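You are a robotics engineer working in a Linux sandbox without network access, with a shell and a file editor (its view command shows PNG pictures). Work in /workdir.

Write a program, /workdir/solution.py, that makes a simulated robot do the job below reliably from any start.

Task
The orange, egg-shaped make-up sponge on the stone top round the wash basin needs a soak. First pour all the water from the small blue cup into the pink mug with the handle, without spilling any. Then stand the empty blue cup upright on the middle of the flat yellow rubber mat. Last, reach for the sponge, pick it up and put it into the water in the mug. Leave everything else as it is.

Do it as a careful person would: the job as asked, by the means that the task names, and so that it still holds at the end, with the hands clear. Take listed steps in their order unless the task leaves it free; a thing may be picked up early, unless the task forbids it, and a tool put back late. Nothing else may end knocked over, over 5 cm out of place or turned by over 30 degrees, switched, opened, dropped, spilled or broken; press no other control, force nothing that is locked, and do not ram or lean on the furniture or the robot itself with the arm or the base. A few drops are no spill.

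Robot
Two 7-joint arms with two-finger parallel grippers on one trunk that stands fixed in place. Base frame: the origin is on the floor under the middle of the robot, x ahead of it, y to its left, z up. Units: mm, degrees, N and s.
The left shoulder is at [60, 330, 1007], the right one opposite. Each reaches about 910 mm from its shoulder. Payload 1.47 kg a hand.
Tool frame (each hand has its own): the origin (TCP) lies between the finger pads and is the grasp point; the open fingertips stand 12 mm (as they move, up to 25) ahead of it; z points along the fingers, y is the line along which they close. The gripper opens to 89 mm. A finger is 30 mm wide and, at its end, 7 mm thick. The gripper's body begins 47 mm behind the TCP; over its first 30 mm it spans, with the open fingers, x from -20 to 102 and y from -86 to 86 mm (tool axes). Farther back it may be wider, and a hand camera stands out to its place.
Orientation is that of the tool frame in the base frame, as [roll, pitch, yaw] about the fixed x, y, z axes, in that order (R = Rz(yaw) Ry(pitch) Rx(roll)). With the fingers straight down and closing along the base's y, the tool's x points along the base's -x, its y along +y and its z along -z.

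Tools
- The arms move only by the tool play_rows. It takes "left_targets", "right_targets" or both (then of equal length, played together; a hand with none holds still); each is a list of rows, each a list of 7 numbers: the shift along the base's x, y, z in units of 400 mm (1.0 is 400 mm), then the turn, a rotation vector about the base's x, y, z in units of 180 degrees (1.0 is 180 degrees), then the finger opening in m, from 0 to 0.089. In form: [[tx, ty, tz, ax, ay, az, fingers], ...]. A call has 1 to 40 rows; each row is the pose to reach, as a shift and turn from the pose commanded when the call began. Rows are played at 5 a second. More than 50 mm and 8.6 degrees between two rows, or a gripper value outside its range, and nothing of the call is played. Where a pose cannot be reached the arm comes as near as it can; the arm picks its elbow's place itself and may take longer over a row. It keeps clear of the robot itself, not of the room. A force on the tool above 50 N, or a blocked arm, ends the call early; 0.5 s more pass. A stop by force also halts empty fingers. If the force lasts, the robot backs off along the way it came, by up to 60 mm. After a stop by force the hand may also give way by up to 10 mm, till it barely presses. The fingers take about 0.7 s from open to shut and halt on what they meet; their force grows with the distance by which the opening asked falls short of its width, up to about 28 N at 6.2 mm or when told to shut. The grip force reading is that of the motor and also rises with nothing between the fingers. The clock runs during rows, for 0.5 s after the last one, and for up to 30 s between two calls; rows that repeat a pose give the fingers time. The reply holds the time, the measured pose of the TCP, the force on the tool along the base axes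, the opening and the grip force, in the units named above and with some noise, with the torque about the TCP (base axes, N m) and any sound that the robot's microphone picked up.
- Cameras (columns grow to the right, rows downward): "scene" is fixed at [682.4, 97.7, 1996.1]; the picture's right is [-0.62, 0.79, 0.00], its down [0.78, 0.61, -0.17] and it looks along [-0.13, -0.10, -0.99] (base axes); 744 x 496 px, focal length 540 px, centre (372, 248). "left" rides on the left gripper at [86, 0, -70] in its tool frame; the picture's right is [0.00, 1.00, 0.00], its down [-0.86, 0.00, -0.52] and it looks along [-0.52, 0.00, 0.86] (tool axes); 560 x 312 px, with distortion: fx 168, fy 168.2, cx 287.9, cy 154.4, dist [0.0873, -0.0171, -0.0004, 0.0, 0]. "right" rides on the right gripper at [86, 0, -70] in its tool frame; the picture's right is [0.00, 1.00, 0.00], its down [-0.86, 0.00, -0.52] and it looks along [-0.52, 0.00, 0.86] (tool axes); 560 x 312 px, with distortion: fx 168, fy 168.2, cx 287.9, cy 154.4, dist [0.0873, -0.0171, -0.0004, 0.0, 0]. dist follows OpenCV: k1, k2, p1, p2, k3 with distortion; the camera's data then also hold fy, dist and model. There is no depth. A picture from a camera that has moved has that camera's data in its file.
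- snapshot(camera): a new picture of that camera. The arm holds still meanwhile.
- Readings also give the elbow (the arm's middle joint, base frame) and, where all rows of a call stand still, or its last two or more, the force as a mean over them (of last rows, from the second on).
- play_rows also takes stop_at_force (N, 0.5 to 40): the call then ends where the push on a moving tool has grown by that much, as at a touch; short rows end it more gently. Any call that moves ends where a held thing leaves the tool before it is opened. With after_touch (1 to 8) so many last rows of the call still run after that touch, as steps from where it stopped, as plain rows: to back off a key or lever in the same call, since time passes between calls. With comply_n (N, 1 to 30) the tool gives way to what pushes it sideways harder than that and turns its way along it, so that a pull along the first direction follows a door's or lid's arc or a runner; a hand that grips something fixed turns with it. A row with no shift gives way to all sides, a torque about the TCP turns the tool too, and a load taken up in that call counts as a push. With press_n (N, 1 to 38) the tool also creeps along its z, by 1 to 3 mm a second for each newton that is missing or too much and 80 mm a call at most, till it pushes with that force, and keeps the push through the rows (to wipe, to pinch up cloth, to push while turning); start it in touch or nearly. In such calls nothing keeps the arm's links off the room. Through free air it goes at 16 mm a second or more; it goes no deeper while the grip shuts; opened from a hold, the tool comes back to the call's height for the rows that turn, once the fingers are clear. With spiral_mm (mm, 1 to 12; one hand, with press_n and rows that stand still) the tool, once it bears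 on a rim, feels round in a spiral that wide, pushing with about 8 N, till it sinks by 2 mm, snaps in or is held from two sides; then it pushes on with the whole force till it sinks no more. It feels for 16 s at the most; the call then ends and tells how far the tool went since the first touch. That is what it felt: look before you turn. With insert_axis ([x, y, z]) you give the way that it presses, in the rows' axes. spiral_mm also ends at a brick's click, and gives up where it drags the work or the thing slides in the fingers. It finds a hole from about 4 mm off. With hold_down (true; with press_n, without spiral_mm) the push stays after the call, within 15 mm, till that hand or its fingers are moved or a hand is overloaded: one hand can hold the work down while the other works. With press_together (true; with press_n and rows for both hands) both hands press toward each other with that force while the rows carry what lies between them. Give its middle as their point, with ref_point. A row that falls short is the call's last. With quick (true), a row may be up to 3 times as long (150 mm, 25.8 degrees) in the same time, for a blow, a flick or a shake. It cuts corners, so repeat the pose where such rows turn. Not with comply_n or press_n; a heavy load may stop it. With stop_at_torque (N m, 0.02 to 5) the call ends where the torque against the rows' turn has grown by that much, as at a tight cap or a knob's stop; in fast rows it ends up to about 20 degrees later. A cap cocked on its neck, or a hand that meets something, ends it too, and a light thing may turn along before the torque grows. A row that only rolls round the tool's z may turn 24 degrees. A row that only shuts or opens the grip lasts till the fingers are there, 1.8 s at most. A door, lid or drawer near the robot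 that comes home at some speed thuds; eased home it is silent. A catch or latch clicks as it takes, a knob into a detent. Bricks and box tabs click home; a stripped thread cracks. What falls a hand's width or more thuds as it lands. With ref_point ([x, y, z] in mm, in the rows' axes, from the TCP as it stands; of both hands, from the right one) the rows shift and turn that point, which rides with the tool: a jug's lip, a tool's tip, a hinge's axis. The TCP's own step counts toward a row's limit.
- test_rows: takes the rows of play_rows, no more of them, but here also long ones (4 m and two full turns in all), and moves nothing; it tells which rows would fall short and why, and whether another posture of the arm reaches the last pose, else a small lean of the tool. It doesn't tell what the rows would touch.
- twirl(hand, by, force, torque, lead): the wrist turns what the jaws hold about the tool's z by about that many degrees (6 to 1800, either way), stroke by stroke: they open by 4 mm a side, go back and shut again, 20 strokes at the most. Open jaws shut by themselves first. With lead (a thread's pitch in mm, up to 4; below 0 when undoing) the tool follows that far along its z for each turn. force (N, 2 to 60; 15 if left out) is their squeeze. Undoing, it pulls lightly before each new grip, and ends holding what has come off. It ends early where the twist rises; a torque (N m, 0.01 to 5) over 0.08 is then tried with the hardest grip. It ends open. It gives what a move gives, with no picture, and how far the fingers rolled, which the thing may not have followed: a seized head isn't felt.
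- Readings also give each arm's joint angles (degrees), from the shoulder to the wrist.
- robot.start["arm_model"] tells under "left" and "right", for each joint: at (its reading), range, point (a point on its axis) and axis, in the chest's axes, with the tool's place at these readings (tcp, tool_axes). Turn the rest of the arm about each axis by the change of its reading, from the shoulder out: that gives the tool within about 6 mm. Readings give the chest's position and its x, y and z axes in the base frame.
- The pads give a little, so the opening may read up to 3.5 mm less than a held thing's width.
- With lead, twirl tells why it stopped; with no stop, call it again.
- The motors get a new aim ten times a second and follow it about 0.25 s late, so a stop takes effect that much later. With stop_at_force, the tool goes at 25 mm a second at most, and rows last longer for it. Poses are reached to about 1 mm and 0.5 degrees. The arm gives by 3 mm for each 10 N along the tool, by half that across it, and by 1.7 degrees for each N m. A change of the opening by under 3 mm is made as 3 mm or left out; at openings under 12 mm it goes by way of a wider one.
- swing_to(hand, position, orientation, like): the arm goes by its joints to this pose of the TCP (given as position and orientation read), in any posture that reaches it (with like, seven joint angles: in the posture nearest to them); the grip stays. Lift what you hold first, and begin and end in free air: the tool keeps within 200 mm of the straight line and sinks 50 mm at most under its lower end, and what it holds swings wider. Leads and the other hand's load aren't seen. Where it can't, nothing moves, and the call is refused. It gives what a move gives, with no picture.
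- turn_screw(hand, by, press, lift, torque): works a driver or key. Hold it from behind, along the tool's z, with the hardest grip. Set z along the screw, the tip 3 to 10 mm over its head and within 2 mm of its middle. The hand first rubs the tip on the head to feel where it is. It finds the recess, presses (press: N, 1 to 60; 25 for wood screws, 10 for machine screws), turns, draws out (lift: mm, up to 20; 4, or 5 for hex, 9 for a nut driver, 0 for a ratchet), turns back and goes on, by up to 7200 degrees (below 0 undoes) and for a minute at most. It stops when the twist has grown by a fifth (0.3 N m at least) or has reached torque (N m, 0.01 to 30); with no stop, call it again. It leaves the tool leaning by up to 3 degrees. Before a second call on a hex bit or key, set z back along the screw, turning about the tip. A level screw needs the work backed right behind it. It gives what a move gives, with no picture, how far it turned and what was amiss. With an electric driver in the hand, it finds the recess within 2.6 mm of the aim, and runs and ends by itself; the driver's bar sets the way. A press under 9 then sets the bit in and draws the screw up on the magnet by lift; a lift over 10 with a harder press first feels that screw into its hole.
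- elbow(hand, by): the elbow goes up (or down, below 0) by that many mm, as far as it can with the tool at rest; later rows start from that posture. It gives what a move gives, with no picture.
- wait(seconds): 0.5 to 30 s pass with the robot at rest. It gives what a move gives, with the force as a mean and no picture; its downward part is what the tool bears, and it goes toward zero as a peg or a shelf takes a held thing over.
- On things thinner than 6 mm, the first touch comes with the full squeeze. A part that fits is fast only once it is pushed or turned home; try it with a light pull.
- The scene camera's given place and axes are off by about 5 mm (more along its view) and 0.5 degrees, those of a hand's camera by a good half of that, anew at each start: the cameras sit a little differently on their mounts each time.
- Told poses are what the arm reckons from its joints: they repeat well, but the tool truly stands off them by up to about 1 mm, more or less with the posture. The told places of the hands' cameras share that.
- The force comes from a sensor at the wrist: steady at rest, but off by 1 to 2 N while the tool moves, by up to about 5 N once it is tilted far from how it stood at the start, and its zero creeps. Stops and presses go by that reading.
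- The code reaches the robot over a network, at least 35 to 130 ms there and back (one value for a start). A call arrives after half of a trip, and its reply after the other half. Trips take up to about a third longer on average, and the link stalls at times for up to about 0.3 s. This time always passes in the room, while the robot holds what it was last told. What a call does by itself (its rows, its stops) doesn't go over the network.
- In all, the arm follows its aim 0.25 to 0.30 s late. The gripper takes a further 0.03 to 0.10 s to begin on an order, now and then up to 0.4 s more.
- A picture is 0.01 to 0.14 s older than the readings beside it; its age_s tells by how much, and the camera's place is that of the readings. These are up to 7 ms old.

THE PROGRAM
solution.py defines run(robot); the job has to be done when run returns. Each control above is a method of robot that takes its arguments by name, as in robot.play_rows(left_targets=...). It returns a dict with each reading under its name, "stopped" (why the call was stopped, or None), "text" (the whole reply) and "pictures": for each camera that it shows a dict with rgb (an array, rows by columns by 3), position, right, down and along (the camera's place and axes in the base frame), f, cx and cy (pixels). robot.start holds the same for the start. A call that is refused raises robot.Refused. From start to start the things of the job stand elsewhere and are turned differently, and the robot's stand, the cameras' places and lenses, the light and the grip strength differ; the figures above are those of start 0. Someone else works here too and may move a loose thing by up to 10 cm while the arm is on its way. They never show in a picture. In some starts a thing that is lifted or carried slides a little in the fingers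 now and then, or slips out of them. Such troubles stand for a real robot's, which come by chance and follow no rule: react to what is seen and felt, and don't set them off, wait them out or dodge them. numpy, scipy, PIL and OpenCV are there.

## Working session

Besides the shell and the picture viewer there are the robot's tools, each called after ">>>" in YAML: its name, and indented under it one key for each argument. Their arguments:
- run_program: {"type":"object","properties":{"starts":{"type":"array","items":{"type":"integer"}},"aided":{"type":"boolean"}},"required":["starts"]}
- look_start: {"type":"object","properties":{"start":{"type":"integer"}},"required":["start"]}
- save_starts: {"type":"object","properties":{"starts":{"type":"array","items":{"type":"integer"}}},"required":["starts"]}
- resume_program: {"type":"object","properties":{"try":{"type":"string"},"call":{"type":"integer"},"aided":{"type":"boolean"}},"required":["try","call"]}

Start 0 reads:
time: 0.0
left_position: [329.7, 210.5, 1200.6]
left_orientation: [-180.0, -0.1, 179.9]
left_force: [0.0, 0.0, 0.0]
left_torque: [0.0, 0.0, 0.0]
left_opening: 88.8
left_grasp_force: 0.1
left_joint angles: [55.3, -31.3, -18.8, 104.4, -9.9, 105.4, -143.5]
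left_elbow: [12.2, 430.1, 1282.9]
right_position: [308.4, -86.1, 1282.9]
right_orientation: [-180.0, 0.0, -180.0]
right_force: [0.0, 0.0, 0.0]
right_torque: [0.0, 0.0, 0.0]
right_opening: 88.8
right_grasp_force: 0.1
right_joint angles: [38.8, -9.7, 4.5, 72.5, 0.9, 117.1, -136.4]
right_elbow: [58.8, -325.1, 1304.9]
chest position: [-0.0, -0.1, 1007.0]
chest axes: [[1.0, -0.0002, 0.0], [0.0002, 1.0, 0.0], [0.0, 0.0, 1.0]]
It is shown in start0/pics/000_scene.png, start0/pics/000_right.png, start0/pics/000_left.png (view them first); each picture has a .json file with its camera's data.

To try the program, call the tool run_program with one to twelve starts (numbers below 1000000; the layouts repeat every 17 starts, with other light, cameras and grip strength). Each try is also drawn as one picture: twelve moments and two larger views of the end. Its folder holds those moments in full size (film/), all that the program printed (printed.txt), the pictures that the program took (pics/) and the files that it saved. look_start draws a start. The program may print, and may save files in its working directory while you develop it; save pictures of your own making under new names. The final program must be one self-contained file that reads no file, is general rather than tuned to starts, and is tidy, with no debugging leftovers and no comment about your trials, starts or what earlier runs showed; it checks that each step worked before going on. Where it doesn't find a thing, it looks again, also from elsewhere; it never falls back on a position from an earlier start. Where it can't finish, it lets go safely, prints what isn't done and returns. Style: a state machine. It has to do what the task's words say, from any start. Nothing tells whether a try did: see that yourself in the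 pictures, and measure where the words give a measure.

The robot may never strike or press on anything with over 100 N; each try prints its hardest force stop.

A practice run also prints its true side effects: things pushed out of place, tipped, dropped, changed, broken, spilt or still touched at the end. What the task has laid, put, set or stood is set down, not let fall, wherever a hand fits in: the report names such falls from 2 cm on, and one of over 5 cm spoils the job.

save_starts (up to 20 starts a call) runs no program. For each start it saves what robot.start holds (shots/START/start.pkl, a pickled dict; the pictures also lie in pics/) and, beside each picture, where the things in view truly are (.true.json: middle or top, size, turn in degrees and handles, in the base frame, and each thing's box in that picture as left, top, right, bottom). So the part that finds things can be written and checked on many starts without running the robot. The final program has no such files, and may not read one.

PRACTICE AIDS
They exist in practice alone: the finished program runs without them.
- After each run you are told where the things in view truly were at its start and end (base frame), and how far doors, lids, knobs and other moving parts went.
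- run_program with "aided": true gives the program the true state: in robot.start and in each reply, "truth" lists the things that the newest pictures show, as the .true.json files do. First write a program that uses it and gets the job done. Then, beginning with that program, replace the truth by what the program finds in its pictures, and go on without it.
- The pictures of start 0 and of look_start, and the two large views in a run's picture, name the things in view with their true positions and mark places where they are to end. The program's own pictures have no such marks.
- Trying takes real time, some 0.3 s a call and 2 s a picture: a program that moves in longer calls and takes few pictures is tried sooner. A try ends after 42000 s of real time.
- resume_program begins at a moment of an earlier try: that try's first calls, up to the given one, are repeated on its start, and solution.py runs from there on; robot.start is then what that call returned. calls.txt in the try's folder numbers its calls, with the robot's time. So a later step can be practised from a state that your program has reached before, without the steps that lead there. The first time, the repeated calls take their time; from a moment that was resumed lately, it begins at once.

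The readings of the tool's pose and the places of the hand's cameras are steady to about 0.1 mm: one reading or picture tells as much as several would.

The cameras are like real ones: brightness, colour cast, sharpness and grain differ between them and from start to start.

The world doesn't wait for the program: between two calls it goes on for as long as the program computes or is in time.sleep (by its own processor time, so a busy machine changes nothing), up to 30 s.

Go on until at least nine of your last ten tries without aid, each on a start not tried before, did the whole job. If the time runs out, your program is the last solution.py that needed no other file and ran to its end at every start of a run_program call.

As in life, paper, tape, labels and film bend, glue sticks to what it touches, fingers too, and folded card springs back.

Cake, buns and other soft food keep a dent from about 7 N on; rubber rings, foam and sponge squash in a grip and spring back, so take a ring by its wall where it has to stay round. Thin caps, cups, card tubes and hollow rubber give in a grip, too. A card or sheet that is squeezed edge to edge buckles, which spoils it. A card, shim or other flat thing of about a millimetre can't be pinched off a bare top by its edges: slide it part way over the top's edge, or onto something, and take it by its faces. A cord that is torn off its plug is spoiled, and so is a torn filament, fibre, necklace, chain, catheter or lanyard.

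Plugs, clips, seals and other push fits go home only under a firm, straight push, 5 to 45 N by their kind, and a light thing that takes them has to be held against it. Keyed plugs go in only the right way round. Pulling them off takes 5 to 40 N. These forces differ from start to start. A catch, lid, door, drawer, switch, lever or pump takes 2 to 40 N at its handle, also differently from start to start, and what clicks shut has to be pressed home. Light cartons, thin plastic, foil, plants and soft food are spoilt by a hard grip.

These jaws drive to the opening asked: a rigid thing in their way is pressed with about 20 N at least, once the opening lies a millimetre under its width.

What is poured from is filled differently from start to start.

```bash
cd /workdir; ls -laR . | head -50; for f in start0/pics/*.json; do echo $f; cat $f; echo; done; nproc; free -g; python3 -c "import numpy, scipy, cv2, PIL; print(numpy.__version__, scipy.__version__, cv2.__version__, PIL.__version__)"
```

```text
.:
total 16
drwxr-xr-x  4 agent agent 4096 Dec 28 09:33 .
drwxr-xr-x 22 root  root  4096 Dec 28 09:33 ..
drwxr-xr-x  2 agent agent 4096 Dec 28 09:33 pics
drwxr-xr-x  3 agent agent 4096 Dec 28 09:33 start0

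./pics:
total 8
drwxr-xr-x 2 agent agent 4096 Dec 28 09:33 .
drwxr-xr-x 4 agent agent 4096 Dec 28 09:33 ..

./start0:
total 12
drwxr-xr-x 3 agent agent 4096 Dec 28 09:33 .
drwxr-xr-x 4 agent agent 4096 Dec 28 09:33 ..
drwxr-xr-x 2 agent agent 4096 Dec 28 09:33 pics

./start0/pics:
total 1256
drwxr-xr-x 2 agent agent   4096 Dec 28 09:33 .
drwxr-xr-x 3 agent agent   4096 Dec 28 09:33 ..
-rw-r--r-- 1 agent agent    271 Jan  1  1970 000_left.json
-rw-r--r-- 1 agent agent 282134 Jan  1  1970 000_left.png
-rw-r--r-- 1 agent agent    271 Jan  1  1970 000_right.json
-rw-r--r-- 1 agent agent 238149 Jan  1  1970 000_right.png
-rw-r--r-- 1 agent agent    194 Jan  1  1970 000_scene.json
-rw-r--r-- 1 agent agent 737650 Jan  1  1970 000_scene.png
start0/pics/000_left.json
{"position": [244.3, 210.8, 1270.6], "right": [0.0032, 1.0, -0.0012], "down": [0.8567, -0.0021, 0.5157], "along": [0.5157, -0.0027, -0.8567], "f": 168.0, "cx": 287.9, "cy": 154.4, "fy": 168.2, "dist": [0.0873, -0.0171, -0.0004, 0.0, 0], "model": "radial", "age_s": 0.029}
start0/pics/000_right.json
{"position": [222.0, -86.2, 1353.0], "right": [0.0021, 1.0, -0.0006], "down": [0.8563, -0.0015, 0.5165], "along": [0.5165, -0.0016, -0.8563], "f": 168.0, "cx": 287.9, "cy": 154.4, "fy": 168.2, "dist": [0.0873, -0.0171, -0.0004, 0.0, 0], "model": "radial", "age_s": 0.035}
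start0/pics/000_scene.json
{"position": [682.4, 97.7, 1996.1], "right": [-0.6177, 0.7864, 0.0], "down": [0.7753, 0.6089, -0.1678], "along": [-0.132, -0.1037, -0.9858], "f": 540.4, "cx": 372.0, "cy": 248.0, "age_s": 0.031}
2
               total        used        free      shared  buff/cache   available
Mem:               3           0           3           0           0           3
Swap:              0           0           0
2.3.5 1.16.1 4.12.0 12.3.0
```

View /workdir/start0/pics/000_scene.png

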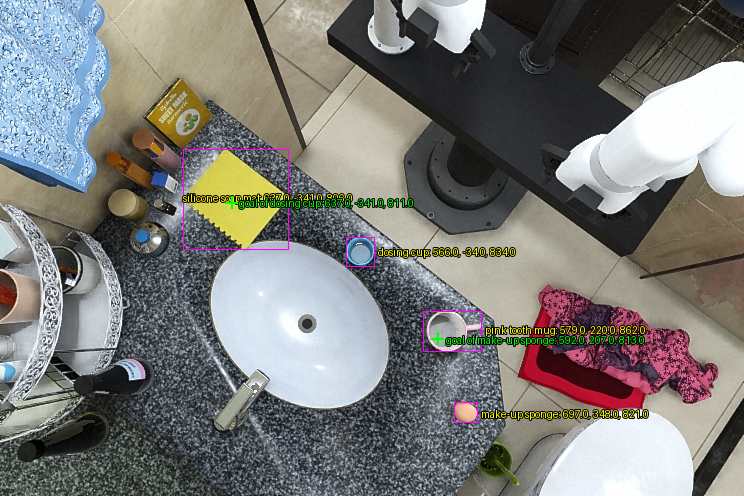

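View /workdir/start0/pics/000_left.png

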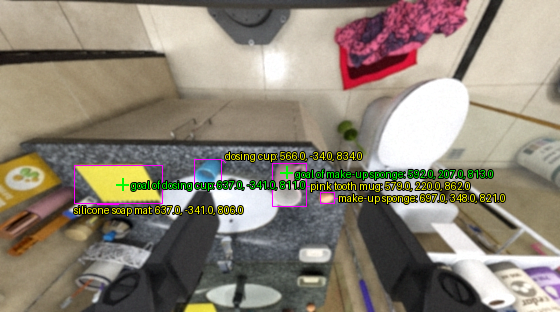

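View /workdir/start0/pics/000_right.png

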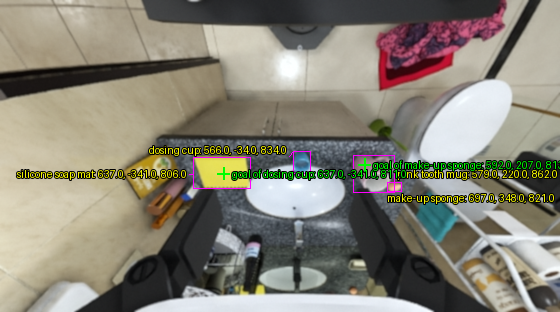

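>>> save_starts:
  starts: [0,1,2,3,4,5,6,7,8,9,10,11,12,13,14,15,16]

```text
shots/0: start.pkl, pics/000_scene.true.json, pics/000_right.true.json, pics/000_left.true.json
shots/1: start.pkl, pics/000_scene.true.json, pics/000_right.true.json, pics/000_left.true.json
shots/2: start.pkl, pics/000_scene.true.json, pics/000_right.true.json, pics/000_left.true.json
shots/3: start.pkl, pics/000_scene.true.json, pics/000_right.true.json, pics/000_left.true.json
shots/4: start.pkl, pics/000_scene.true.json, pics/000_right.true.json, pics/000_left.true.json
shots/5: start.pkl, pics/000_scene.true.json, pics/000_right.true.json, pics/000_left.true.json
shots/6: start.pkl, pics/000_scene.true.json, pics/000_right.true.json, pics/000_left.true.json
shots/7: start.pkl, pics/000_scene.true.json, pics/000_right.true.json, pics/000_left.true.json
shots/8: start.pkl, pics/000_scene.true.json, pics/000_right.true.json, pics/000_left.true.json
shots/9: start.pkl, pics/000_scene.true.json, pics/000_right.true.json, pics/000_left.true.json
shots/10: start.pkl, pics/000_scene.true.json, pics/000_right.true.json, pics/000_left.true.json
shots/11: start.pkl, pics/000_scene.true.json, pics/000_right.true.json, pics/000_left.true.json
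shots/12: start.pkl, pics/000_scene.true.json, pics/000_right.true.json, pics/000_left.true.json
shots/13: start.pkl, pics/000_scene.true.json, pics/000_right.true.json, pics/000_left.true.json
shots/14: start.pkl, pics/000_scene.true.json, pics/000_right.true.json, pics/000_left.true.json
shots/15: start.pkl, pics/000_scene.true.json, pics/000_right.true.json, pics/000_left.true.json
shots/16: start.pkl, pics/000_scene.true.json, pics/000_right.true.json, pics/000_left.true.json
```

```bash
cd /workdir; ls shots/0 shots/0/pics; cat shots/0/pics/000_scene.true.json; echo; cat shots/0/pics/000_left.true.json; python3 -c "
import pickle
d=pickle.load(open('shots/0/start.pkl','rb'))
for k,v in d.items():
    if k=='pictures':
        for c,p in v.items(): print(c,{a:(b if a!='rgb' else b.shape) for a,b in p.items()})
    else: print(k,':',v)
"
```

```text
shots/0:
pics
start.pkl

shots/0/pics:
000_left.json
000_left.png
000_left.true.json
000_right.json
000_right.png
000_right.true.json
000_scene.json
000_scene.png
000_scene.true.json
{"time_s": 0.0, "things": [{"name": "dosing cup", "centre": [566.0, -34.0, 834.0], "size": [60.0, 57.0, 60.0], "yaw": -104.0, "tilt": 0, "foot_top_z": [804.0, 864.0], "box": [346, 237, 374, 266]}, {"name": "pink tooth mug", "centre": [579.0, 220.0, 862.0], "size": [117.0, 78.0, 115.0], "yaw": 135.0, "tilt": 0, "foot_top_z": [804.0, 919.0], "handles": [[542.0, 256.0, 870.0]], "box": [423, 311, 481, 351]}, {"name": "silicone soap mat", "centre": [637.0, -341.0, 806.0], "size": [190.0, 150.0, 4.0], "yaw": 90.0, "tilt": 0, "foot_top_z": [804.0, 808.0], "box": [183, 149, 288, 249]}, {"name": "make-up sponge", "centre": [697.0, 348.0, 821.0], "corners": [[717.0, 343.0, 821.0], [697.0, 372.0, 821.0], [676.0, 356.0, 827.0], [696.0, 325.0, 819.0]], "top_z":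 838.0, "box": [454, 402, 477, 422]}]}
{"time_s": 0.0, "things": [{"name": "dosing cup", "centre": [566.0, -34.0, 834.0], "size": [60.0, 57.0, 60.0], "yaw": -104.0, "tilt": 0, "foot_top_z": [804.0, 864.0], "box": [194, 159, 221, 185]}, {"name": "pink tooth mug", "centre": [579.0, 220.0, 862.0], "size": [117.0, 78.0, 115.0], "yaw": 135.0, "tilt": 0, "foot_top_z": [804.0, 919.0], "handles": [[542.0, 256.0, 870.0]], "box": [272, 163, 306, 206]}, {"name": "silicone soap mat", "centre": [637.0, -341.0, 806.0], "size": [190.0, 150.0, 4.0], "yaw": 90.0, "tilt": 0, "foot_top_z": [804.0, 808.0], "box": [74, 165, 162, 203]}, {"name": "make-up sponge", "centre": [697.0, 348.0, 821.0], "corners": [[717.0, 343.0, 821.0], [697.0, 372.0, 821.0], [676.0, 356.0, 827.0], [696.0, 325.0, 819.0]], "top_z": 838.0, "box": [320, 192, 334, 203]}]}stopped : None
text : time: 0.0
left_position: [329.7, 210.5, 1200.6]
left_orientation: [-180.0, -0.1, 179.9]
left_force: [0.0, 0.0, 0.0]
left_torque: [0.0, 0.0, 0.0]
left_opening: 88.8
left_grasp_force: 0.1
left_joint angles: [55.3, -31.3, -18.8, 104.4, -9.9, 105.4, -143.5]
left_elbow: [12.2, 430.1, 1282.9]
right_position: [308.4, -86.1, 1282.9]
right_orientation: [-180.0, 0.0, -180.0]
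right_force: [0.0, 0.0, 0.0]
right_torque: [0.0, 0.0, 0.0]
right_opening: 88.8
right_grasp_force: 0.1
right_joint angles: [38.8, -9.7, 4.5, 72.5, 0.9, 117.1, -136.4]
right_elbow: [58.8, -325.1, 1304.9]
chest position: [-0.0, -0.1, 1007.0]
chest axes: [[1.0, -0.0002, 0.0], [0.0002, 1.0, 0.0], [0.0, 0.0, 1.0]]
time : 0.0
left_position : [329.7, 210.5, 1200.6]
left_orientation : [-180.0, -0.1, 179.9]
left_force : [0.0, 0.0, 0.0]
left_torque : [0.0, 0.0, 0.0]
left_opening : 88.8
left_grasp_force : 0.1
left_joint angles : [55.3, -31.3, -18.8, 104.4, -9.9, 105.4, -143.5]
left_elbow : [12.2, 430.1, 1282.9]
right_position : [308.4, -86.1, 1282.9]
right_orientation : [-180.0, 0.0, -180.0]
right_force : [0.0, 0.0, 0.0]
right_torque : [0.0, 0.0, 0.0]
right_opening : 88.8
right_grasp_force : 0.1
right_joint angles : [38.8, -9.7, 4.5, 72.5, 0.9, 117.1, -136.4]
right_elbow : [58.8, -325.1, 1304.9]
chest position : [-0.0, -0.1, 1007.0]
chest axes : [[1.0, -0.0002, 0.0], [0.0002, 1.0, 0.0], [0.0, 0.0, 1.0]]
scene {'position': array([ 682.4,   97.7, 1996.1]), 'right': array([-0.6177,  0.7864,  0.    ]), 'down': array([ 0.7753,  0.6089, -0.1678]), 'along': array([-0.132 , -0.1037, -0.9858]), 'f': 540.4, 'cx': 372.0, 'cy': 248.0, 'age_s': 0.031, 'rgb': (496, 744, 3)}
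right {'position': array([ 222. ,  -86.2, 1353. ]), 'right': array([ 2.1e-03,  1.0e+00, -6.0e-04]), 'down': array([ 0.8563, -0.0015,  0.5165]), 'along': array([ 0.5165, -0.0016, -0.8563]), 'f': 168.0, 'cx': 287.9, 'cy': 154.4, 'fy': 168.2, 'dist': array([ 0.0873, -0.0171, -0.0004,  0.    ,  0.    ]), 'model': 'radial', 'age_s': 0.035, 'rgb': (312, 560, 3)}
left {'position': array([ 244.3,  210.8, 1270.6]), 'right': array([ 0.0032,  1.    , -0.0012]), 'down': array([ 0.8567, -0.0021,  0.5157]), 'along': array([ 0.5157, -0.0027, -0.8567]), 'f': 168.0, 'cx': 287.9, 'cy': 154.4, 'fy': 168.2, 'dist': array([ 0.0873, -0.0171, -0.0004,  0.    ,  0.    ]), 'model': 'radial', 'age_s': 0.029, 'rgb': (312, 560, 3)}
arm_model : {'left': {'at': [55.34, -31.29, -18.75, 104.37, -9.92, 105.36, -143.53], 'range': [[-175.0, 175.0], [-116.0, 118.0], [-175.0, 175.0], [-3.0, 181.0], [-175.0, 175.0], [-95.0, 178.0], [-175.0, 175.0]], 'point': [[60.0, 330.0, 0.0], [60.0, 330.0, 0.0], [-26.5, 455.2, 250.4], [11.5, 429.8, 276.2], [268.8, 256.1, 440.3], [268.8, 256.1, 440.3], [329.8, 210.9, 343.3]], 'axis': [[0.0, 0.0, -1.0], [0.8225, 0.5687, 0.0], [0.2954, -0.4272, -0.8546], [0.6226, 0.7645, -0.1669], [-0.7753, 0.5737, -0.2643], [0.595, 0.8037, -0.0008], [0.0009, 0.0004, 1.0]], 'slides': [False, False, False, False, False, False, False], 'tcp': [329.6, 210.8, 193.5], 'tool_axes': [[-1.0, 0.0007, 0.0009], [0.0007, 1.0, -0.0004], [-0.0009, -0.0004, -1.0]]}, 'right': {'at': [38.76, -9.71, 4.54, 72.55, 0.87, 117.12, -136.38], 'range': [[-175.0, 175.0], [-116.0, 118.0], [-175.0, 175.0], [-3.0, 181.0], [-175.0, 175.0], [-95.0, 178.0], [-175.0, 175.0]], 'point': [[60.0, -330.0, 0.0], [60.0, -330.0, 0.0], [21.5, -360.9, 288.8], [59.1, -325.4, 297.6], [253.4, -138.7, 522.8], [253.4, -138.7, 522.8], [308.4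, -86.2, 425.8]], 'axis': [[0.0, 0.0, 1.0], [-0.626, 0.7798, 0.0], [-0.1315, -0.1056, 0.9857], [-0.6849, 0.7285, -0.0133], [0.6443, 0.614, 0.456], [-0.69, 0.7238, 0.0002], [0.0, 0.0003, -1.0]], 'slides': [False, False, False, False, False, False, False], 'tcp': [308.4, -86.1, 276.0], 'tool_axes': [[-1.0, -0.0002, 0.0], [-0.0002, 1.0, 0.0003], [0.0, 0.0003, -1.0]]}}
```

```bash
cd /workdir; mkdir -p tools view; cat > tools/summ.py <<'E'
import pickle, json, sys, numpy as np
for s in map(int, sys.argv[1:]):
    d=pickle.load(open(f'shots/{s}/start.pkl','rb'))
    t=json.load(open(f'shots/{s}/pics/000_scene.true.json'))
    print('---',s,'L',d['left_position'],d['left_orientation'],'R',d['right_position'],d['right_orientation'],'chest',d['chest position'], 'cam',d['pictures']['scene']['position'],d['pictures']['scene']['along'],d['pictures']['scene']['f'], d['pictures']['left']['f'])
    for th in t['things']:
        print('   ',{k:v for k,v in th.items() if k not in('box',)})
E
python3 tools/summ.py $(seq 0 16)
python3 - <<'E'
from PIL import Image
for k,rng in enumerate([range(0,6),range(6,12),range(12,17)]):
    im=Image.new('RGB',(744*2,496*3))
    for i,s in enumerate(rng):
        im.paste(Image.open(f'/workdir/shots/{s}/pics/000_scene.png'),((i%2)*744,(i//2)*496))
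    im.save(f'/workdir/view/m{k}.png')
E
```

```text
--- 0 L [329.7, 210.5, 1200.6] [-180.0, -0.1, 179.9] R [308.4, -86.1, 1282.9] [-180.0, 0.0, -180.0] chest [-0.0, -0.1, 1007.0] cam [ 682.4   97.7 1996.1] [-0.132  -0.1037 -0.9858] 540.4 168.0
    {'name': 'dosing cup', 'centre': [566.0, -34.0, 834.0], 'size': [60.0, 57.0, 60.0], 'yaw': -104.0, 'tilt': 0, 'foot_top_z': [804.0, 864.0]}
    {'name': 'pink tooth mug', 'centre': [579.0, 220.0, 862.0], 'size': [117.0, 78.0, 115.0], 'yaw': 135.0, 'tilt': 0, 'foot_top_z': [804.0, 919.0], 'handles': [[542.0, 256.0, 870.0]]}
    {'name': 'silicone soap mat', 'centre': [637.0, -341.0, 806.0], 'size': [190.0, 150.0, 4.0], 'yaw': 90.0, 'tilt': 0, 'foot_top_z': [804.0, 808.0]}
    {'name': 'make-up sponge', 'centre': [697.0, 348.0, 821.0], 'corners': [[717.0, 343.0, 821.0], [697.0, 372.0, 821.0], [676.0, 356.0, 827.0], [696.0, 325.0, 819.0]], 'top_z': 838.0}
--- 1 L [361.7, 150.2, 1190.1] [180.0, 0.0, -180.0] R [303.5, -102.0, 1262.3] [-180.0, 0.0, -180.0] chest [0.1, -0.1, 1007.0] cam [ 891.8 -174.4 1969. ] [-0.3229  0.16   -0.9328] 606.9 168.0
    {'name': 'dosing cup', 'centre': [566.0, -88.0, 834.0], 'size': [60.0, 57.0, 60.0], 'yaw': -179.0, 'tilt': 0, 'foot_top_z': [804.0, 864.0]}
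    {'name': 'pink tooth mug', 'centre': [671.0, 195.0, 862.0], 'size': [117.0, 78.0, 115.0], 'yaw': -124.0, 'tilt': 0, 'foot_top_z': [804.0, 919.0], 'handles': [[642.0, 153.0, 870.0]]}
    {'name': 'silicone soap mat', 'centre': [590.0, -400.0, 806.0], 'size': [190.0, 150.0, 4.0], 'yaw': -90.0, 'tilt': 0, 'foot_top_z': [804.0, 808.0]}
    {'name': 'make-up sponge', 'centre': [860.0, 277.0, 821.0], 'corners': [[880.0, 283.0, 827.0], [846.0, 296.0, 819.0], [840.0, 269.0, 821.0], [874.0, 257.0, 821.0]], 'top_z': 838.0}
--- 2 L [305.8, 244.8, 1261.7] [-179.9, 0.0, -179.9] R [311.2, -77.0, 1243.6] [-180.0, 0.0, 180.0] chest [-0.2, 0.0, 1007.0] cam [ 927.3   20.8 1952.3] [-0.4234  0.0351 -0.9053] 629.1 168.0
    {'name': 'dosing cup', 'centre': [565.0, -3.0, 834.0], 'size': [60.0, 57.0, 60.0], 'yaw': -40.0, 'tilt': 0, 'foot_top_z': [804.0, 864.0]}
    {'name': 'pink tooth mug', 'centre': [630.0, 340.0, 862.0], 'size': [117.0, 78.0, 115.0], 'yaw': -180.0, 'tilt': 0, 'foot_top_z': [804.0, 919.0], 'handles': [[579.0, 340.0, 870.0]]}
    {'name': 'silicone soap mat', 'centre': [590.0, -350.0, 806.0], 'size': [190.0, 150.0, 4.0], 'yaw': -90.0, 'tilt': 0, 'foot_top_z': [804.0, 808.0]}
    {'name': 'make-up sponge', 'centre': [780.0, 393.0, 821.0], 'corners': [[804.0, 392.0, 821.0], [788.0, 414.0, 827.0], [757.0, 395.0, 819.0], [774.0, 373.0, 821.0]], 'top_z': 838.0}
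--- 3 L [318.5, 36.0, 1170.0] [-180.0, 0.0, 180.0] R [303.1, -246.7, 1291.9] [179.9, 0.1, -180.0] chest [0.0, -0.0, 1006.8] cam [ 644.4   73.4 2016.5] [-0.0505 -0.1206 -0.9914] 398.3 168.0
    {'name': 'dosing cup', 'centre': [727.0, -378.0, 834.0], 'size': [60.0, 57.0, 60.0], 'yaw': 81.0, 'tilt': 0, 'foot_top_z': [804.0, 864.0]}
    {'name': 'pink tooth mug', 'centre': [551.0, -92.0, 862.0], 'size': [117.0, 78.0, 115.0], 'yaw': 76.0, 'tilt': 0, 'foot_top_z': [804.0, 919.0], 'handles': [[563.0, -42.0, 870.0]]}
    {'name': 'silicone soap mat', 'centre': [590.0, -400.0, 806.0], 'size': [190.0, 150.0, 4.0], 'yaw': -90.0, 'tilt': 0, 'foot_top_z': [804.0, 808.0]}
    {'name': 'make-up sponge', 'centre': [780.0, 348.0, 821.0], 'corners': [[798.0, 365.0, 821.0], [771.0, 368.0, 827.0], [763.0, 332.0, 819.0], [791.0, 330.0, 821.0]], 'top_z': 838.0}
    {'name': 'face towel', 'centre': [675.0, -454.0, 1428.0], 'corners': [[790.0, -381.0, 1516.0], [782.0, -362.0, 1497.0], [563.0, -526.0, 1512.0], [566.0, -545.0, 1368.0]], 'top_z': 1533.0, 'own_corners': [[567.0, -542.0, 1338.0], [788.0, -380.0, 1352.0], [778.0, -376.0, 1303.0], [567.0, -535.0, 1317.0]], 'lies_open': 0.09}
--- 4 L [364.4, 143.8, 1253.4] [-179.9, 0.1, -179.9] R [292.4, -131.4, 1286.2] [180.0, 0.0, -180.0] chest [-0.2, 0.1, 1007.1] cam [ 812.5 -257.7 1962.2] [-0.2097  0.2356 -0.949 ] 476.8 168.0
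    {'name': 'dosing cup', 'centre': [544.0, -209.0, 834.0], 'size': [60.0, 57.0, 60.0], 'yaw': -27.0, 'tilt': 0, 'foot_top_z': [804.0, 864.0]}
    {'name': 'pink tooth mug', 'centre': [558.0, 84.0, 862.0], 'size': [117.0, 78.0, 115.0], 'yaw': 45.0, 'tilt': 0, 'foot_top_z': [804.0, 919.0], 'handles': [[595.0, 120.0, 870.0]]}
    {'name': 'silicone soap mat', 'centre': [625.0, -373.0, 806.0], 'size': [190.0, 150.0, 4.0], 'yaw': 92.0, 'tilt': 0, 'foot_top_z': [804.0, 808.0]}
    {'name': 'make-up sponge', 'centre': [847.0, 273.0, 821.0], 'corners': [[870.0, 269.0, 819.0], [855.0, 292.0, 821.0], [823.0, 277.0, 821.0], [837.0, 254.0, 827.0]], 'top_z': 838.0}
--- 5 L [287.3, 142.7, 1288.3] [180.0, 0.1, -179.9] R [359.8, -153.4, 1214.9] [-180.0, 0.0, -179.9] chest [0.0, -0.2, 1007.1] cam [ 792.5  127.9 1922.6] [-0.232  -0.1111 -0.9664] 521.2 168.0
    {'name': 'dosing cup', 'centre': [551.0, -85.0, 834.0], 'size': [60.0, 57.0, 60.0], 'yaw': 135.0, 'tilt': 0, 'foot_top_z': [804.0, 864.0]}
    {'name': 'pink tooth mug', 'centre': [632.0, 190.0, 862.0], 'size': [117.0, 78.0, 115.0], 'yaw': -164.0, 'tilt': 0, 'foot_top_z': [804.0, 919.0], 'handles': [[583.0, 175.0, 870.0]]}
    {'name': 'silicone soap mat', 'centre': [594.0, -302.0, 806.0], 'size': [190.0, 150.0, 4.0], 'yaw': -2.0, 'tilt': 0, 'foot_top_z': [804.0, 808.0]}
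    {'name': 'make-up sponge', 'centre': [795.0, 294.0, 821.0], 'corners': [[812.0, 306.0, 821.0], [776.0, 310.0, 821.0], [776.0, 283.0, 827.0], [812.0, 278.0, 819.0]], 'top_z': 838.0}
--- 6 L [355.5, 164.2, 1259.4] [180.0, 0.0, -180.0] R [308.0, -87.4, 1284.7] [-180.0, 0.0, 180.0] chest [-0.1, -0.0, 1007.0] cam [ 571.9 -376.4 1912.5] [-0.0736  0.2926 -0.9534] 503.8 168.0
    {'name': 'dosing cup', 'centre': [557.0, -45.0, 834.0], 'size': [60.0, 57.0, 60.0], 'yaw': 116.0, 'tilt': 0, 'foot_top_z': [804.0, 864.0]}
    {'name': 'pink tooth mug', 'centre': [578.0, 105.0, 862.0], 'size': [117.0, 78.0, 115.0], 'yaw': -11.0, 'tilt': 0, 'foot_top_z': [804.0, 919.0], 'handles': [[629.0, 95.0, 870.0]]}
    {'name': 'silicone soap mat', 'centre': [573.0, -308.0, 806.0], 'size': [190.0, 150.0, 4.0], 'yaw': -119.0, 'tilt': 0, 'foot_top_z': [804.0, 808.0]}
    {'name': 'make-up sponge', 'centre': [669.0, 223.0, 821.0], 'corners': [[692.0, 219.0, 819.0], [677.0, 242.0, 821.0], [645.0, 227.0, 821.0], [659.0, 204.0, 827.0]], 'top_z': 838.0}
--- 7 L [366.7, 137.8, 1223.6] [180.0, 0.0, -180.0] R [284.7, -147.5, 1290.3] [-180.0, 0.0, -180.0] chest [-0.0, -0.0, 1006.9] cam [ 753.1 -237.9 1962.6] [-0.1902  0.184  -0.9644] 517.0 168.0
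    {'name': 'dosing cup', 'centre': [522.0, -182.0, 834.0], 'size': [60.0, 57.0, 60.0], 'yaw': -26.0, 'tilt': 0, 'foot_top_z': [804.0, 864.0]}
    {'name': 'pink tooth mug', 'centre': [592.0, 108.0, 862.0], 'size': [117.0, 78.0, 115.0], 'yaw': -158.0, 'tilt': 0, 'foot_top_z': [804.0, 919.0], 'handles': [[544.0, 89.0, 870.0]]}
    {'name': 'silicone soap mat', 'centre': [590.0, -400.0, 806.0], 'size': [190.0, 150.0, 4.0], 'yaw': -90.0, 'tilt': 0, 'foot_top_z': [804.0, 808.0]}
    {'name': 'make-up sponge', 'centre': [793.0, 232.0, 821.0], 'corners': [[813.0, 241.0, 827.0], [777.0, 248.0, 819.0], [776.0, 220.0, 821.0], [811.0, 215.0, 821.0]], 'top_z': 838.0}
--- 8 L [351.2, 174.3, 1254.8] [-179.9, 0.0, 179.9] R [383.1, -82.5, 1228.0] [-180.0, 0.0, -180.0] chest [-0.0, 0.2, 1007.0] cam [ 733.4   29.3 1989.1] [-0.2402  0.0367 -0.97  ] 681.4 168.0
    {'name': 'dosing cup', 'centre': [567.0, -61.0, 834.0], 'size': [60.0, 57.0, 60.0], 'yaw': -76.0, 'tilt': 0, 'foot_top_z': [804.0, 864.0]}
    {'name': 'pink tooth mug', 'centre': [581.0, 154.0, 862.0], 'size': [117.0, 78.0, 115.0], 'yaw': -163.0, 'tilt': 0, 'foot_top_z': [804.0, 919.0], 'handles': [[532.0, 139.0, 870.0]]}
    {'name': 'silicone soap mat', 'centre': [586.0, -302.0, 806.0], 'size': [190.0, 150.0, 4.0], 'yaw': -82.0, 'tilt': 0, 'foot_top_z': [804.0, 808.0]}
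    {'name': 'make-up sponge', 'centre': [686.0, 400.0, 821.0], 'corners': [[707.0, 401.0, 821.0], [680.0, 423.0, 821.0], [664.0, 402.0, 827.0], [692.0, 377.0, 819.0]], 'top_z': 838.0}
--- 9 L [377.6, 102.1, 1202.5] [179.9, 0.0, 180.0] R [357.4, -159.7, 1208.9] [180.0, 0.0, 180.0] chest [0.1, -0.1, 1007.1] cam [ 865.8  101.7 1941.5] [-0.2374 -0.1425 -0.9609] 497.5 168.0
    {'name': 'dosing cup', 'centre': [546.0, -140.0, 834.0], 'size': [60.0, 57.0, 60.0], 'yaw': -66.0, 'tilt': 0, 'foot_top_z': [804.0, 864.0]}
    {'name': 'pink tooth mug', 'centre': [543.0, -13.0, 862.0], 'size': [117.0, 78.0, 115.0], 'yaw': -170.0, 'tilt': 0, 'foot_top_z': [804.0, 919.0], 'handles': [[492.0, -22.0, 870.0]]}
    {'name': 'silicone soap mat', 'centre': [577.0, -359.0, 806.0], 'size': [190.0, 150.0, 4.0], 'yaw': -151.0, 'tilt': 0, 'foot_top_z': [804.0, 808.0]}
    {'name': 'make-up sponge', 'centre': [866.0, 257.0, 821.0], 'corners': [[890.0, 258.0, 821.0], [872.0, 278.0, 827.0], [842.0, 257.0, 819.0], [862.0, 237.0, 821.0]], 'top_z': 838.0}
--- 10 L [361.9, 148.6, 1255.4] [180.0, 0.1, 179.9] R [378.2, -103.2, 1237.6] [-180.0, 0.1, 180.0] chest [0.0, 0.1, 1006.9] cam [ 668.1  -27.  1980. ] [-0.0658 -0.0161 -0.9977] 637.7 168.0
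    {'name': 'dosing cup', 'centre': [572.0, 12.0, 834.0], 'size': [60.0, 57.0, 60.0], 'yaw': -177.0, 'tilt': 0, 'foot_top_z': [804.0, 864.0]}
    {'name': 'pink tooth mug', 'centre': [633.0, 177.0, 862.0], 'size': [117.0, 78.0, 115.0], 'yaw': 75.0, 'tilt': 0, 'foot_top_z': [804.0, 919.0], 'handles': [[646.0, 227.0, 870.0]]}
    {'name': 'silicone soap mat', 'centre': [636.0, -338.0, 806.0], 'size': [190.0, 150.0, 4.0], 'yaw': 96.0, 'tilt': 0, 'foot_top_z': [804.0, 808.0]}
    {'name': 'make-up sponge', 'centre': [795.0, 288.0, 821.0], 'corners': [[807.0, 270.0, 827.0], [809.0, 307.0, 819.0], [781.0, 304.0, 821.0], [780.0, 269.0, 821.0]], 'top_z': 838.0}
--- 11 L [311.3, 74.9, 1263.6] [-180.0, 0.0, 179.9] R [335.0, -202.5, 1269.7] [180.0, 0.0, 180.0] chest [0.1, -0.2, 1006.9] cam [ 725.  -315.  2019.2] [-0.1007  0.2302 -0.9679] 508.2 168.0
    {'name': 'dosing cup', 'centre': [569.0, -180.0, 834.0], 'size': [60.0, 57.0, 60.0], 'yaw': -106.0, 'tilt': 0, 'foot_top_z': [804.0, 864.0]}
    {'name': 'pink tooth mug', 'centre': [547.0, -6.0, 862.0], 'size': [117.0, 78.0, 115.0], 'yaw': -7.0, 'tilt': 0, 'foot_top_z': [804.0, 919.0], 'handles': [[598.0, -12.0, 870.0]]}
    {'name': 'silicone soap mat', 'centre': [574.0, -403.0, 806.0], 'size': [190.0, 150.0, 4.0], 'yaw': -94.0, 'tilt': 0, 'foot_top_z': [804.0, 808.0]}
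    {'name': 'make-up sponge', 'centre': [868.0, 356.0, 821.0], 'corners': [[890.0, 355.0, 827.0], [862.0, 378.0, 819.0], [847.0, 354.0, 821.0], [876.0, 333.0, 821.0]], 'top_z': 838.0}
--- 12 L [286.4, 143.9, 1279.4] [180.0, 0.0, -180.0] R [386.0, -63.5, 1170.3] [-180.0, 0.0, -179.9] chest [-0.0, -0.0, 1006.9] cam [ 719.3 -117.4 1952.3] [-0.2393  0.1468 -0.9598] 512.1 168.0
    {'name': 'dosing cup', 'centre': [564.0, -111.0, 834.0], 'size': [60.0, 57.0, 60.0], 'yaw': -59.0, 'tilt': 0, 'foot_top_z': [804.0, 864.0]}
    {'name': 'pink tooth mug', 'centre': [572.0, 290.0, 862.0], 'size': [117.0, 78.0, 115.0], 'yaw': -143.0, 'tilt': 0, 'foot_top_z': [804.0, 919.0], 'handles': [[531.0, 259.0, 870.0]]}
    {'name': 'silicone soap mat', 'centre': [590.0, -300.0, 806.0], 'size': [190.0, 150.0, 4.0], 'yaw': -90.0, 'tilt': 0, 'foot_top_z': [804.0, 808.0]}
    {'name': 'make-up sponge', 'centre': [706.0, 287.0, 821.0], 'corners': [[727.0, 298.0, 819.0], [701.0, 307.0, 821.0], [685.0, 276.0, 821.0], [710.0, 266.0, 827.0]], 'top_z': 838.0}
--- 13 L [333.2, 205.0, 1258.8] [179.9, 0.2, 179.8] R [312.1, -73.4, 1285.6] [-180.0, 0.0, -180.0] chest [0.1, 0.2, 1007.0] cam [ 915.   -12.  1956.1] [-0.4151  0.0099 -0.9097] 636.5 168.0
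    {'name': 'dosing cup', 'centre': [559.0, -73.0, 834.0], 'size': [60.0, 57.0, 60.0], 'yaw': 25.0, 'tilt': 0, 'foot_top_z': [804.0, 864.0]}
    {'name': 'pink tooth mug', 'centre': [714.0, 194.0, 862.0], 'size': [117.0, 78.0, 115.0], 'yaw': 122.0, 'tilt': 0, 'foot_top_z': [804.0, 919.0], 'handles': [[687.0, 237.0, 870.0]]}
    {'name': 'silicone soap mat', 'centre': [590.0, -400.0, 806.0], 'size': [190.0, 150.0, 4.0], 'yaw': -90.0, 'tilt': 0, 'foot_top_z': [804.0, 808.0]}
    {'name': 'make-up sponge', 'centre': [761.0, 351.0, 821.0], 'corners': [[780.0, 343.0, 821.0], [765.0, 375.0, 821.0], [742.0, 362.0, 827.0], [757.0, 329.0, 819.0]], 'top_z': 838.0}
--- 14 L [361.8, 148.1, 1208.3] [-179.9, 0.0, 180.0] R [342.1, -190.7, 1246.8] [179.9, 0.2, 180.0] chest [0.2, 0.0, 1007.0] cam [ 547.1 -355.3 1942.1] [-0.0375  0.2981 -0.9538] 475.5 168.0
    {'name': 'dosing cup', 'centre': [579.0, -199.0, 834.0], 'size': [60.0, 57.0, 60.0], 'yaw': 140.0, 'tilt': 0, 'foot_top_z': [804.0, 864.0]}
    {'name': 'pink tooth mug', 'centre': [562.0, 103.0, 862.0], 'size': [117.0, 78.0, 115.0], 'yaw': 73.0, 'tilt': 0, 'foot_top_z': [804.0, 919.0], 'handles': [[578.0, 152.0, 870.0]]}
    {'name': 'silicone soap mat', 'centre': [590.0, -350.0, 806.0], 'size': [190.0, 150.0, 4.0], 'yaw': -90.0, 'tilt': 0, 'foot_top_z': [804.0, 808.0]}
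    {'name': 'make-up sponge', 'centre': [722.0, 326.0, 821.0], 'corners': [[742.0, 317.0, 827.0], [724.0, 349.0, 819.0], [702.0, 332.0, 821.0], [721.0, 302.0, 821.0]], 'top_z': 838.0}
    {'name': 'face towel', 'centre': [675.0, -404.0, 1428.0], 'corners': [[790.0, -331.0, 1516.0], [782.0, -312.0, 1497.0], [563.0, -477.0, 1512.0], [566.0, -495.0, 1368.0]], 'top_z': 1533.0, 'own_corners': [[567.0, -492.0, 1338.0], [788.0, -330.0, 1352.0], [778.0, -326.0, 1303.0], [567.0, -485.0, 1317.0]], 'lies_open': 0.09}
--- 15 L [348.5, 179.5, 1194.9] [180.0, 0.0, -180.0] R [352.5, -171.1, 1199.2] [180.0, 0.0, 180.0] chest [0.1, 0.0, 1007.0] cam [ 854.3 -110.6 1941.1] [-0.3381  0.0857 -0.9372] 670.6 168.0
    {'name': 'dosing cup', 'centre': [571.0, -172.0, 834.0], 'size': [60.0, 57.0, 60.0], 'yaw': -106.0, 'tilt': 0, 'foot_top_z': [804.0, 864.0]}
    {'name': 'pink tooth mug', 'centre': [594.0, 224.0, 862.0], 'size': [117.0, 78.0, 115.0], 'yaw': 71.0, 'tilt': 0, 'foot_top_z': [804.0, 919.0], 'handles': [[611.0, 272.0, 870.0]]}
    {'name': 'silicone soap mat', 'centre': [576.0, -410.0, 806.0], 'size': [190.0, 150.0, 4.0], 'yaw': 175.0, 'tilt': 0, 'foot_top_z': [804.0, 808.0]}
    {'name': 'make-up sponge', 'centre': [733.0, 286.0, 821.0], 'corners': [[757.0, 288.0, 821.0], [739.0, 307.0, 827.0], [709.0, 286.0, 819.0], [729.0, 266.0, 821.0]], 'top_z': 838.0}
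--- 16 L [327.1, 215.5, 1280.3] [180.0, 0.0, 180.0] R [380.6, -93.3, 1213.5] [-180.0, 0.0, 179.9] chest [0.2, -0.2, 1007.1] cam [ 844.9 -189.7 1897.4] [-0.3518  0.2204 -0.9098] 486.9 168.0
    {'name': 'dosing cup', 'centre': [572.0, 11.0, 834.0], 'size': [60.0, 57.0, 60.0], 'yaw': 61.0, 'tilt': 0, 'foot_top_z': [804.0, 864.0]}
    {'name': 'pink tooth mug', 'centre': [559.0, 175.0, 862.0], 'size': [117.0, 78.0, 115.0], 'yaw': -166.0, 'tilt': 0, 'foot_top_z': [804.0, 919.0], 'handles': [[509.0, 163.0, 870.0]]}
    {'name': 'silicone soap mat', 'centre': [590.0, -300.0, 806.0], 'size': [190.0, 150.0, 4.0], 'yaw': -90.0, 'tilt': 0, 'foot_top_z': [804.0, 808.0]}
    {'name': 'make-up sponge', 'centre': [702.0, 318.0, 821.0], 'corners': [[723.0, 310.0, 827.0], [703.0, 341.0, 819.0], [682.0, 322.0, 821.0], [703.0, 293.0, 821.0]], 'top_z': 838.0}
    {'name': 'face towel', 'centre': [675.0, -354.0, 1428.0], 'corners': [[790.0, -281.0, 1516.0], [782.0, -262.0, 1497.0], [563.0, -427.0, 1512.0], [566.0, -445.0, 1368.0]], 'top_z': 1533.0, 'own_corners': [[567.0, -442.0, 1338.0], [788.0, -280.0, 1352.0], [778.0, -276.0, 1303.0], [567.0, -435.0, 1317.0]], 'lies_open': 0.09}
```

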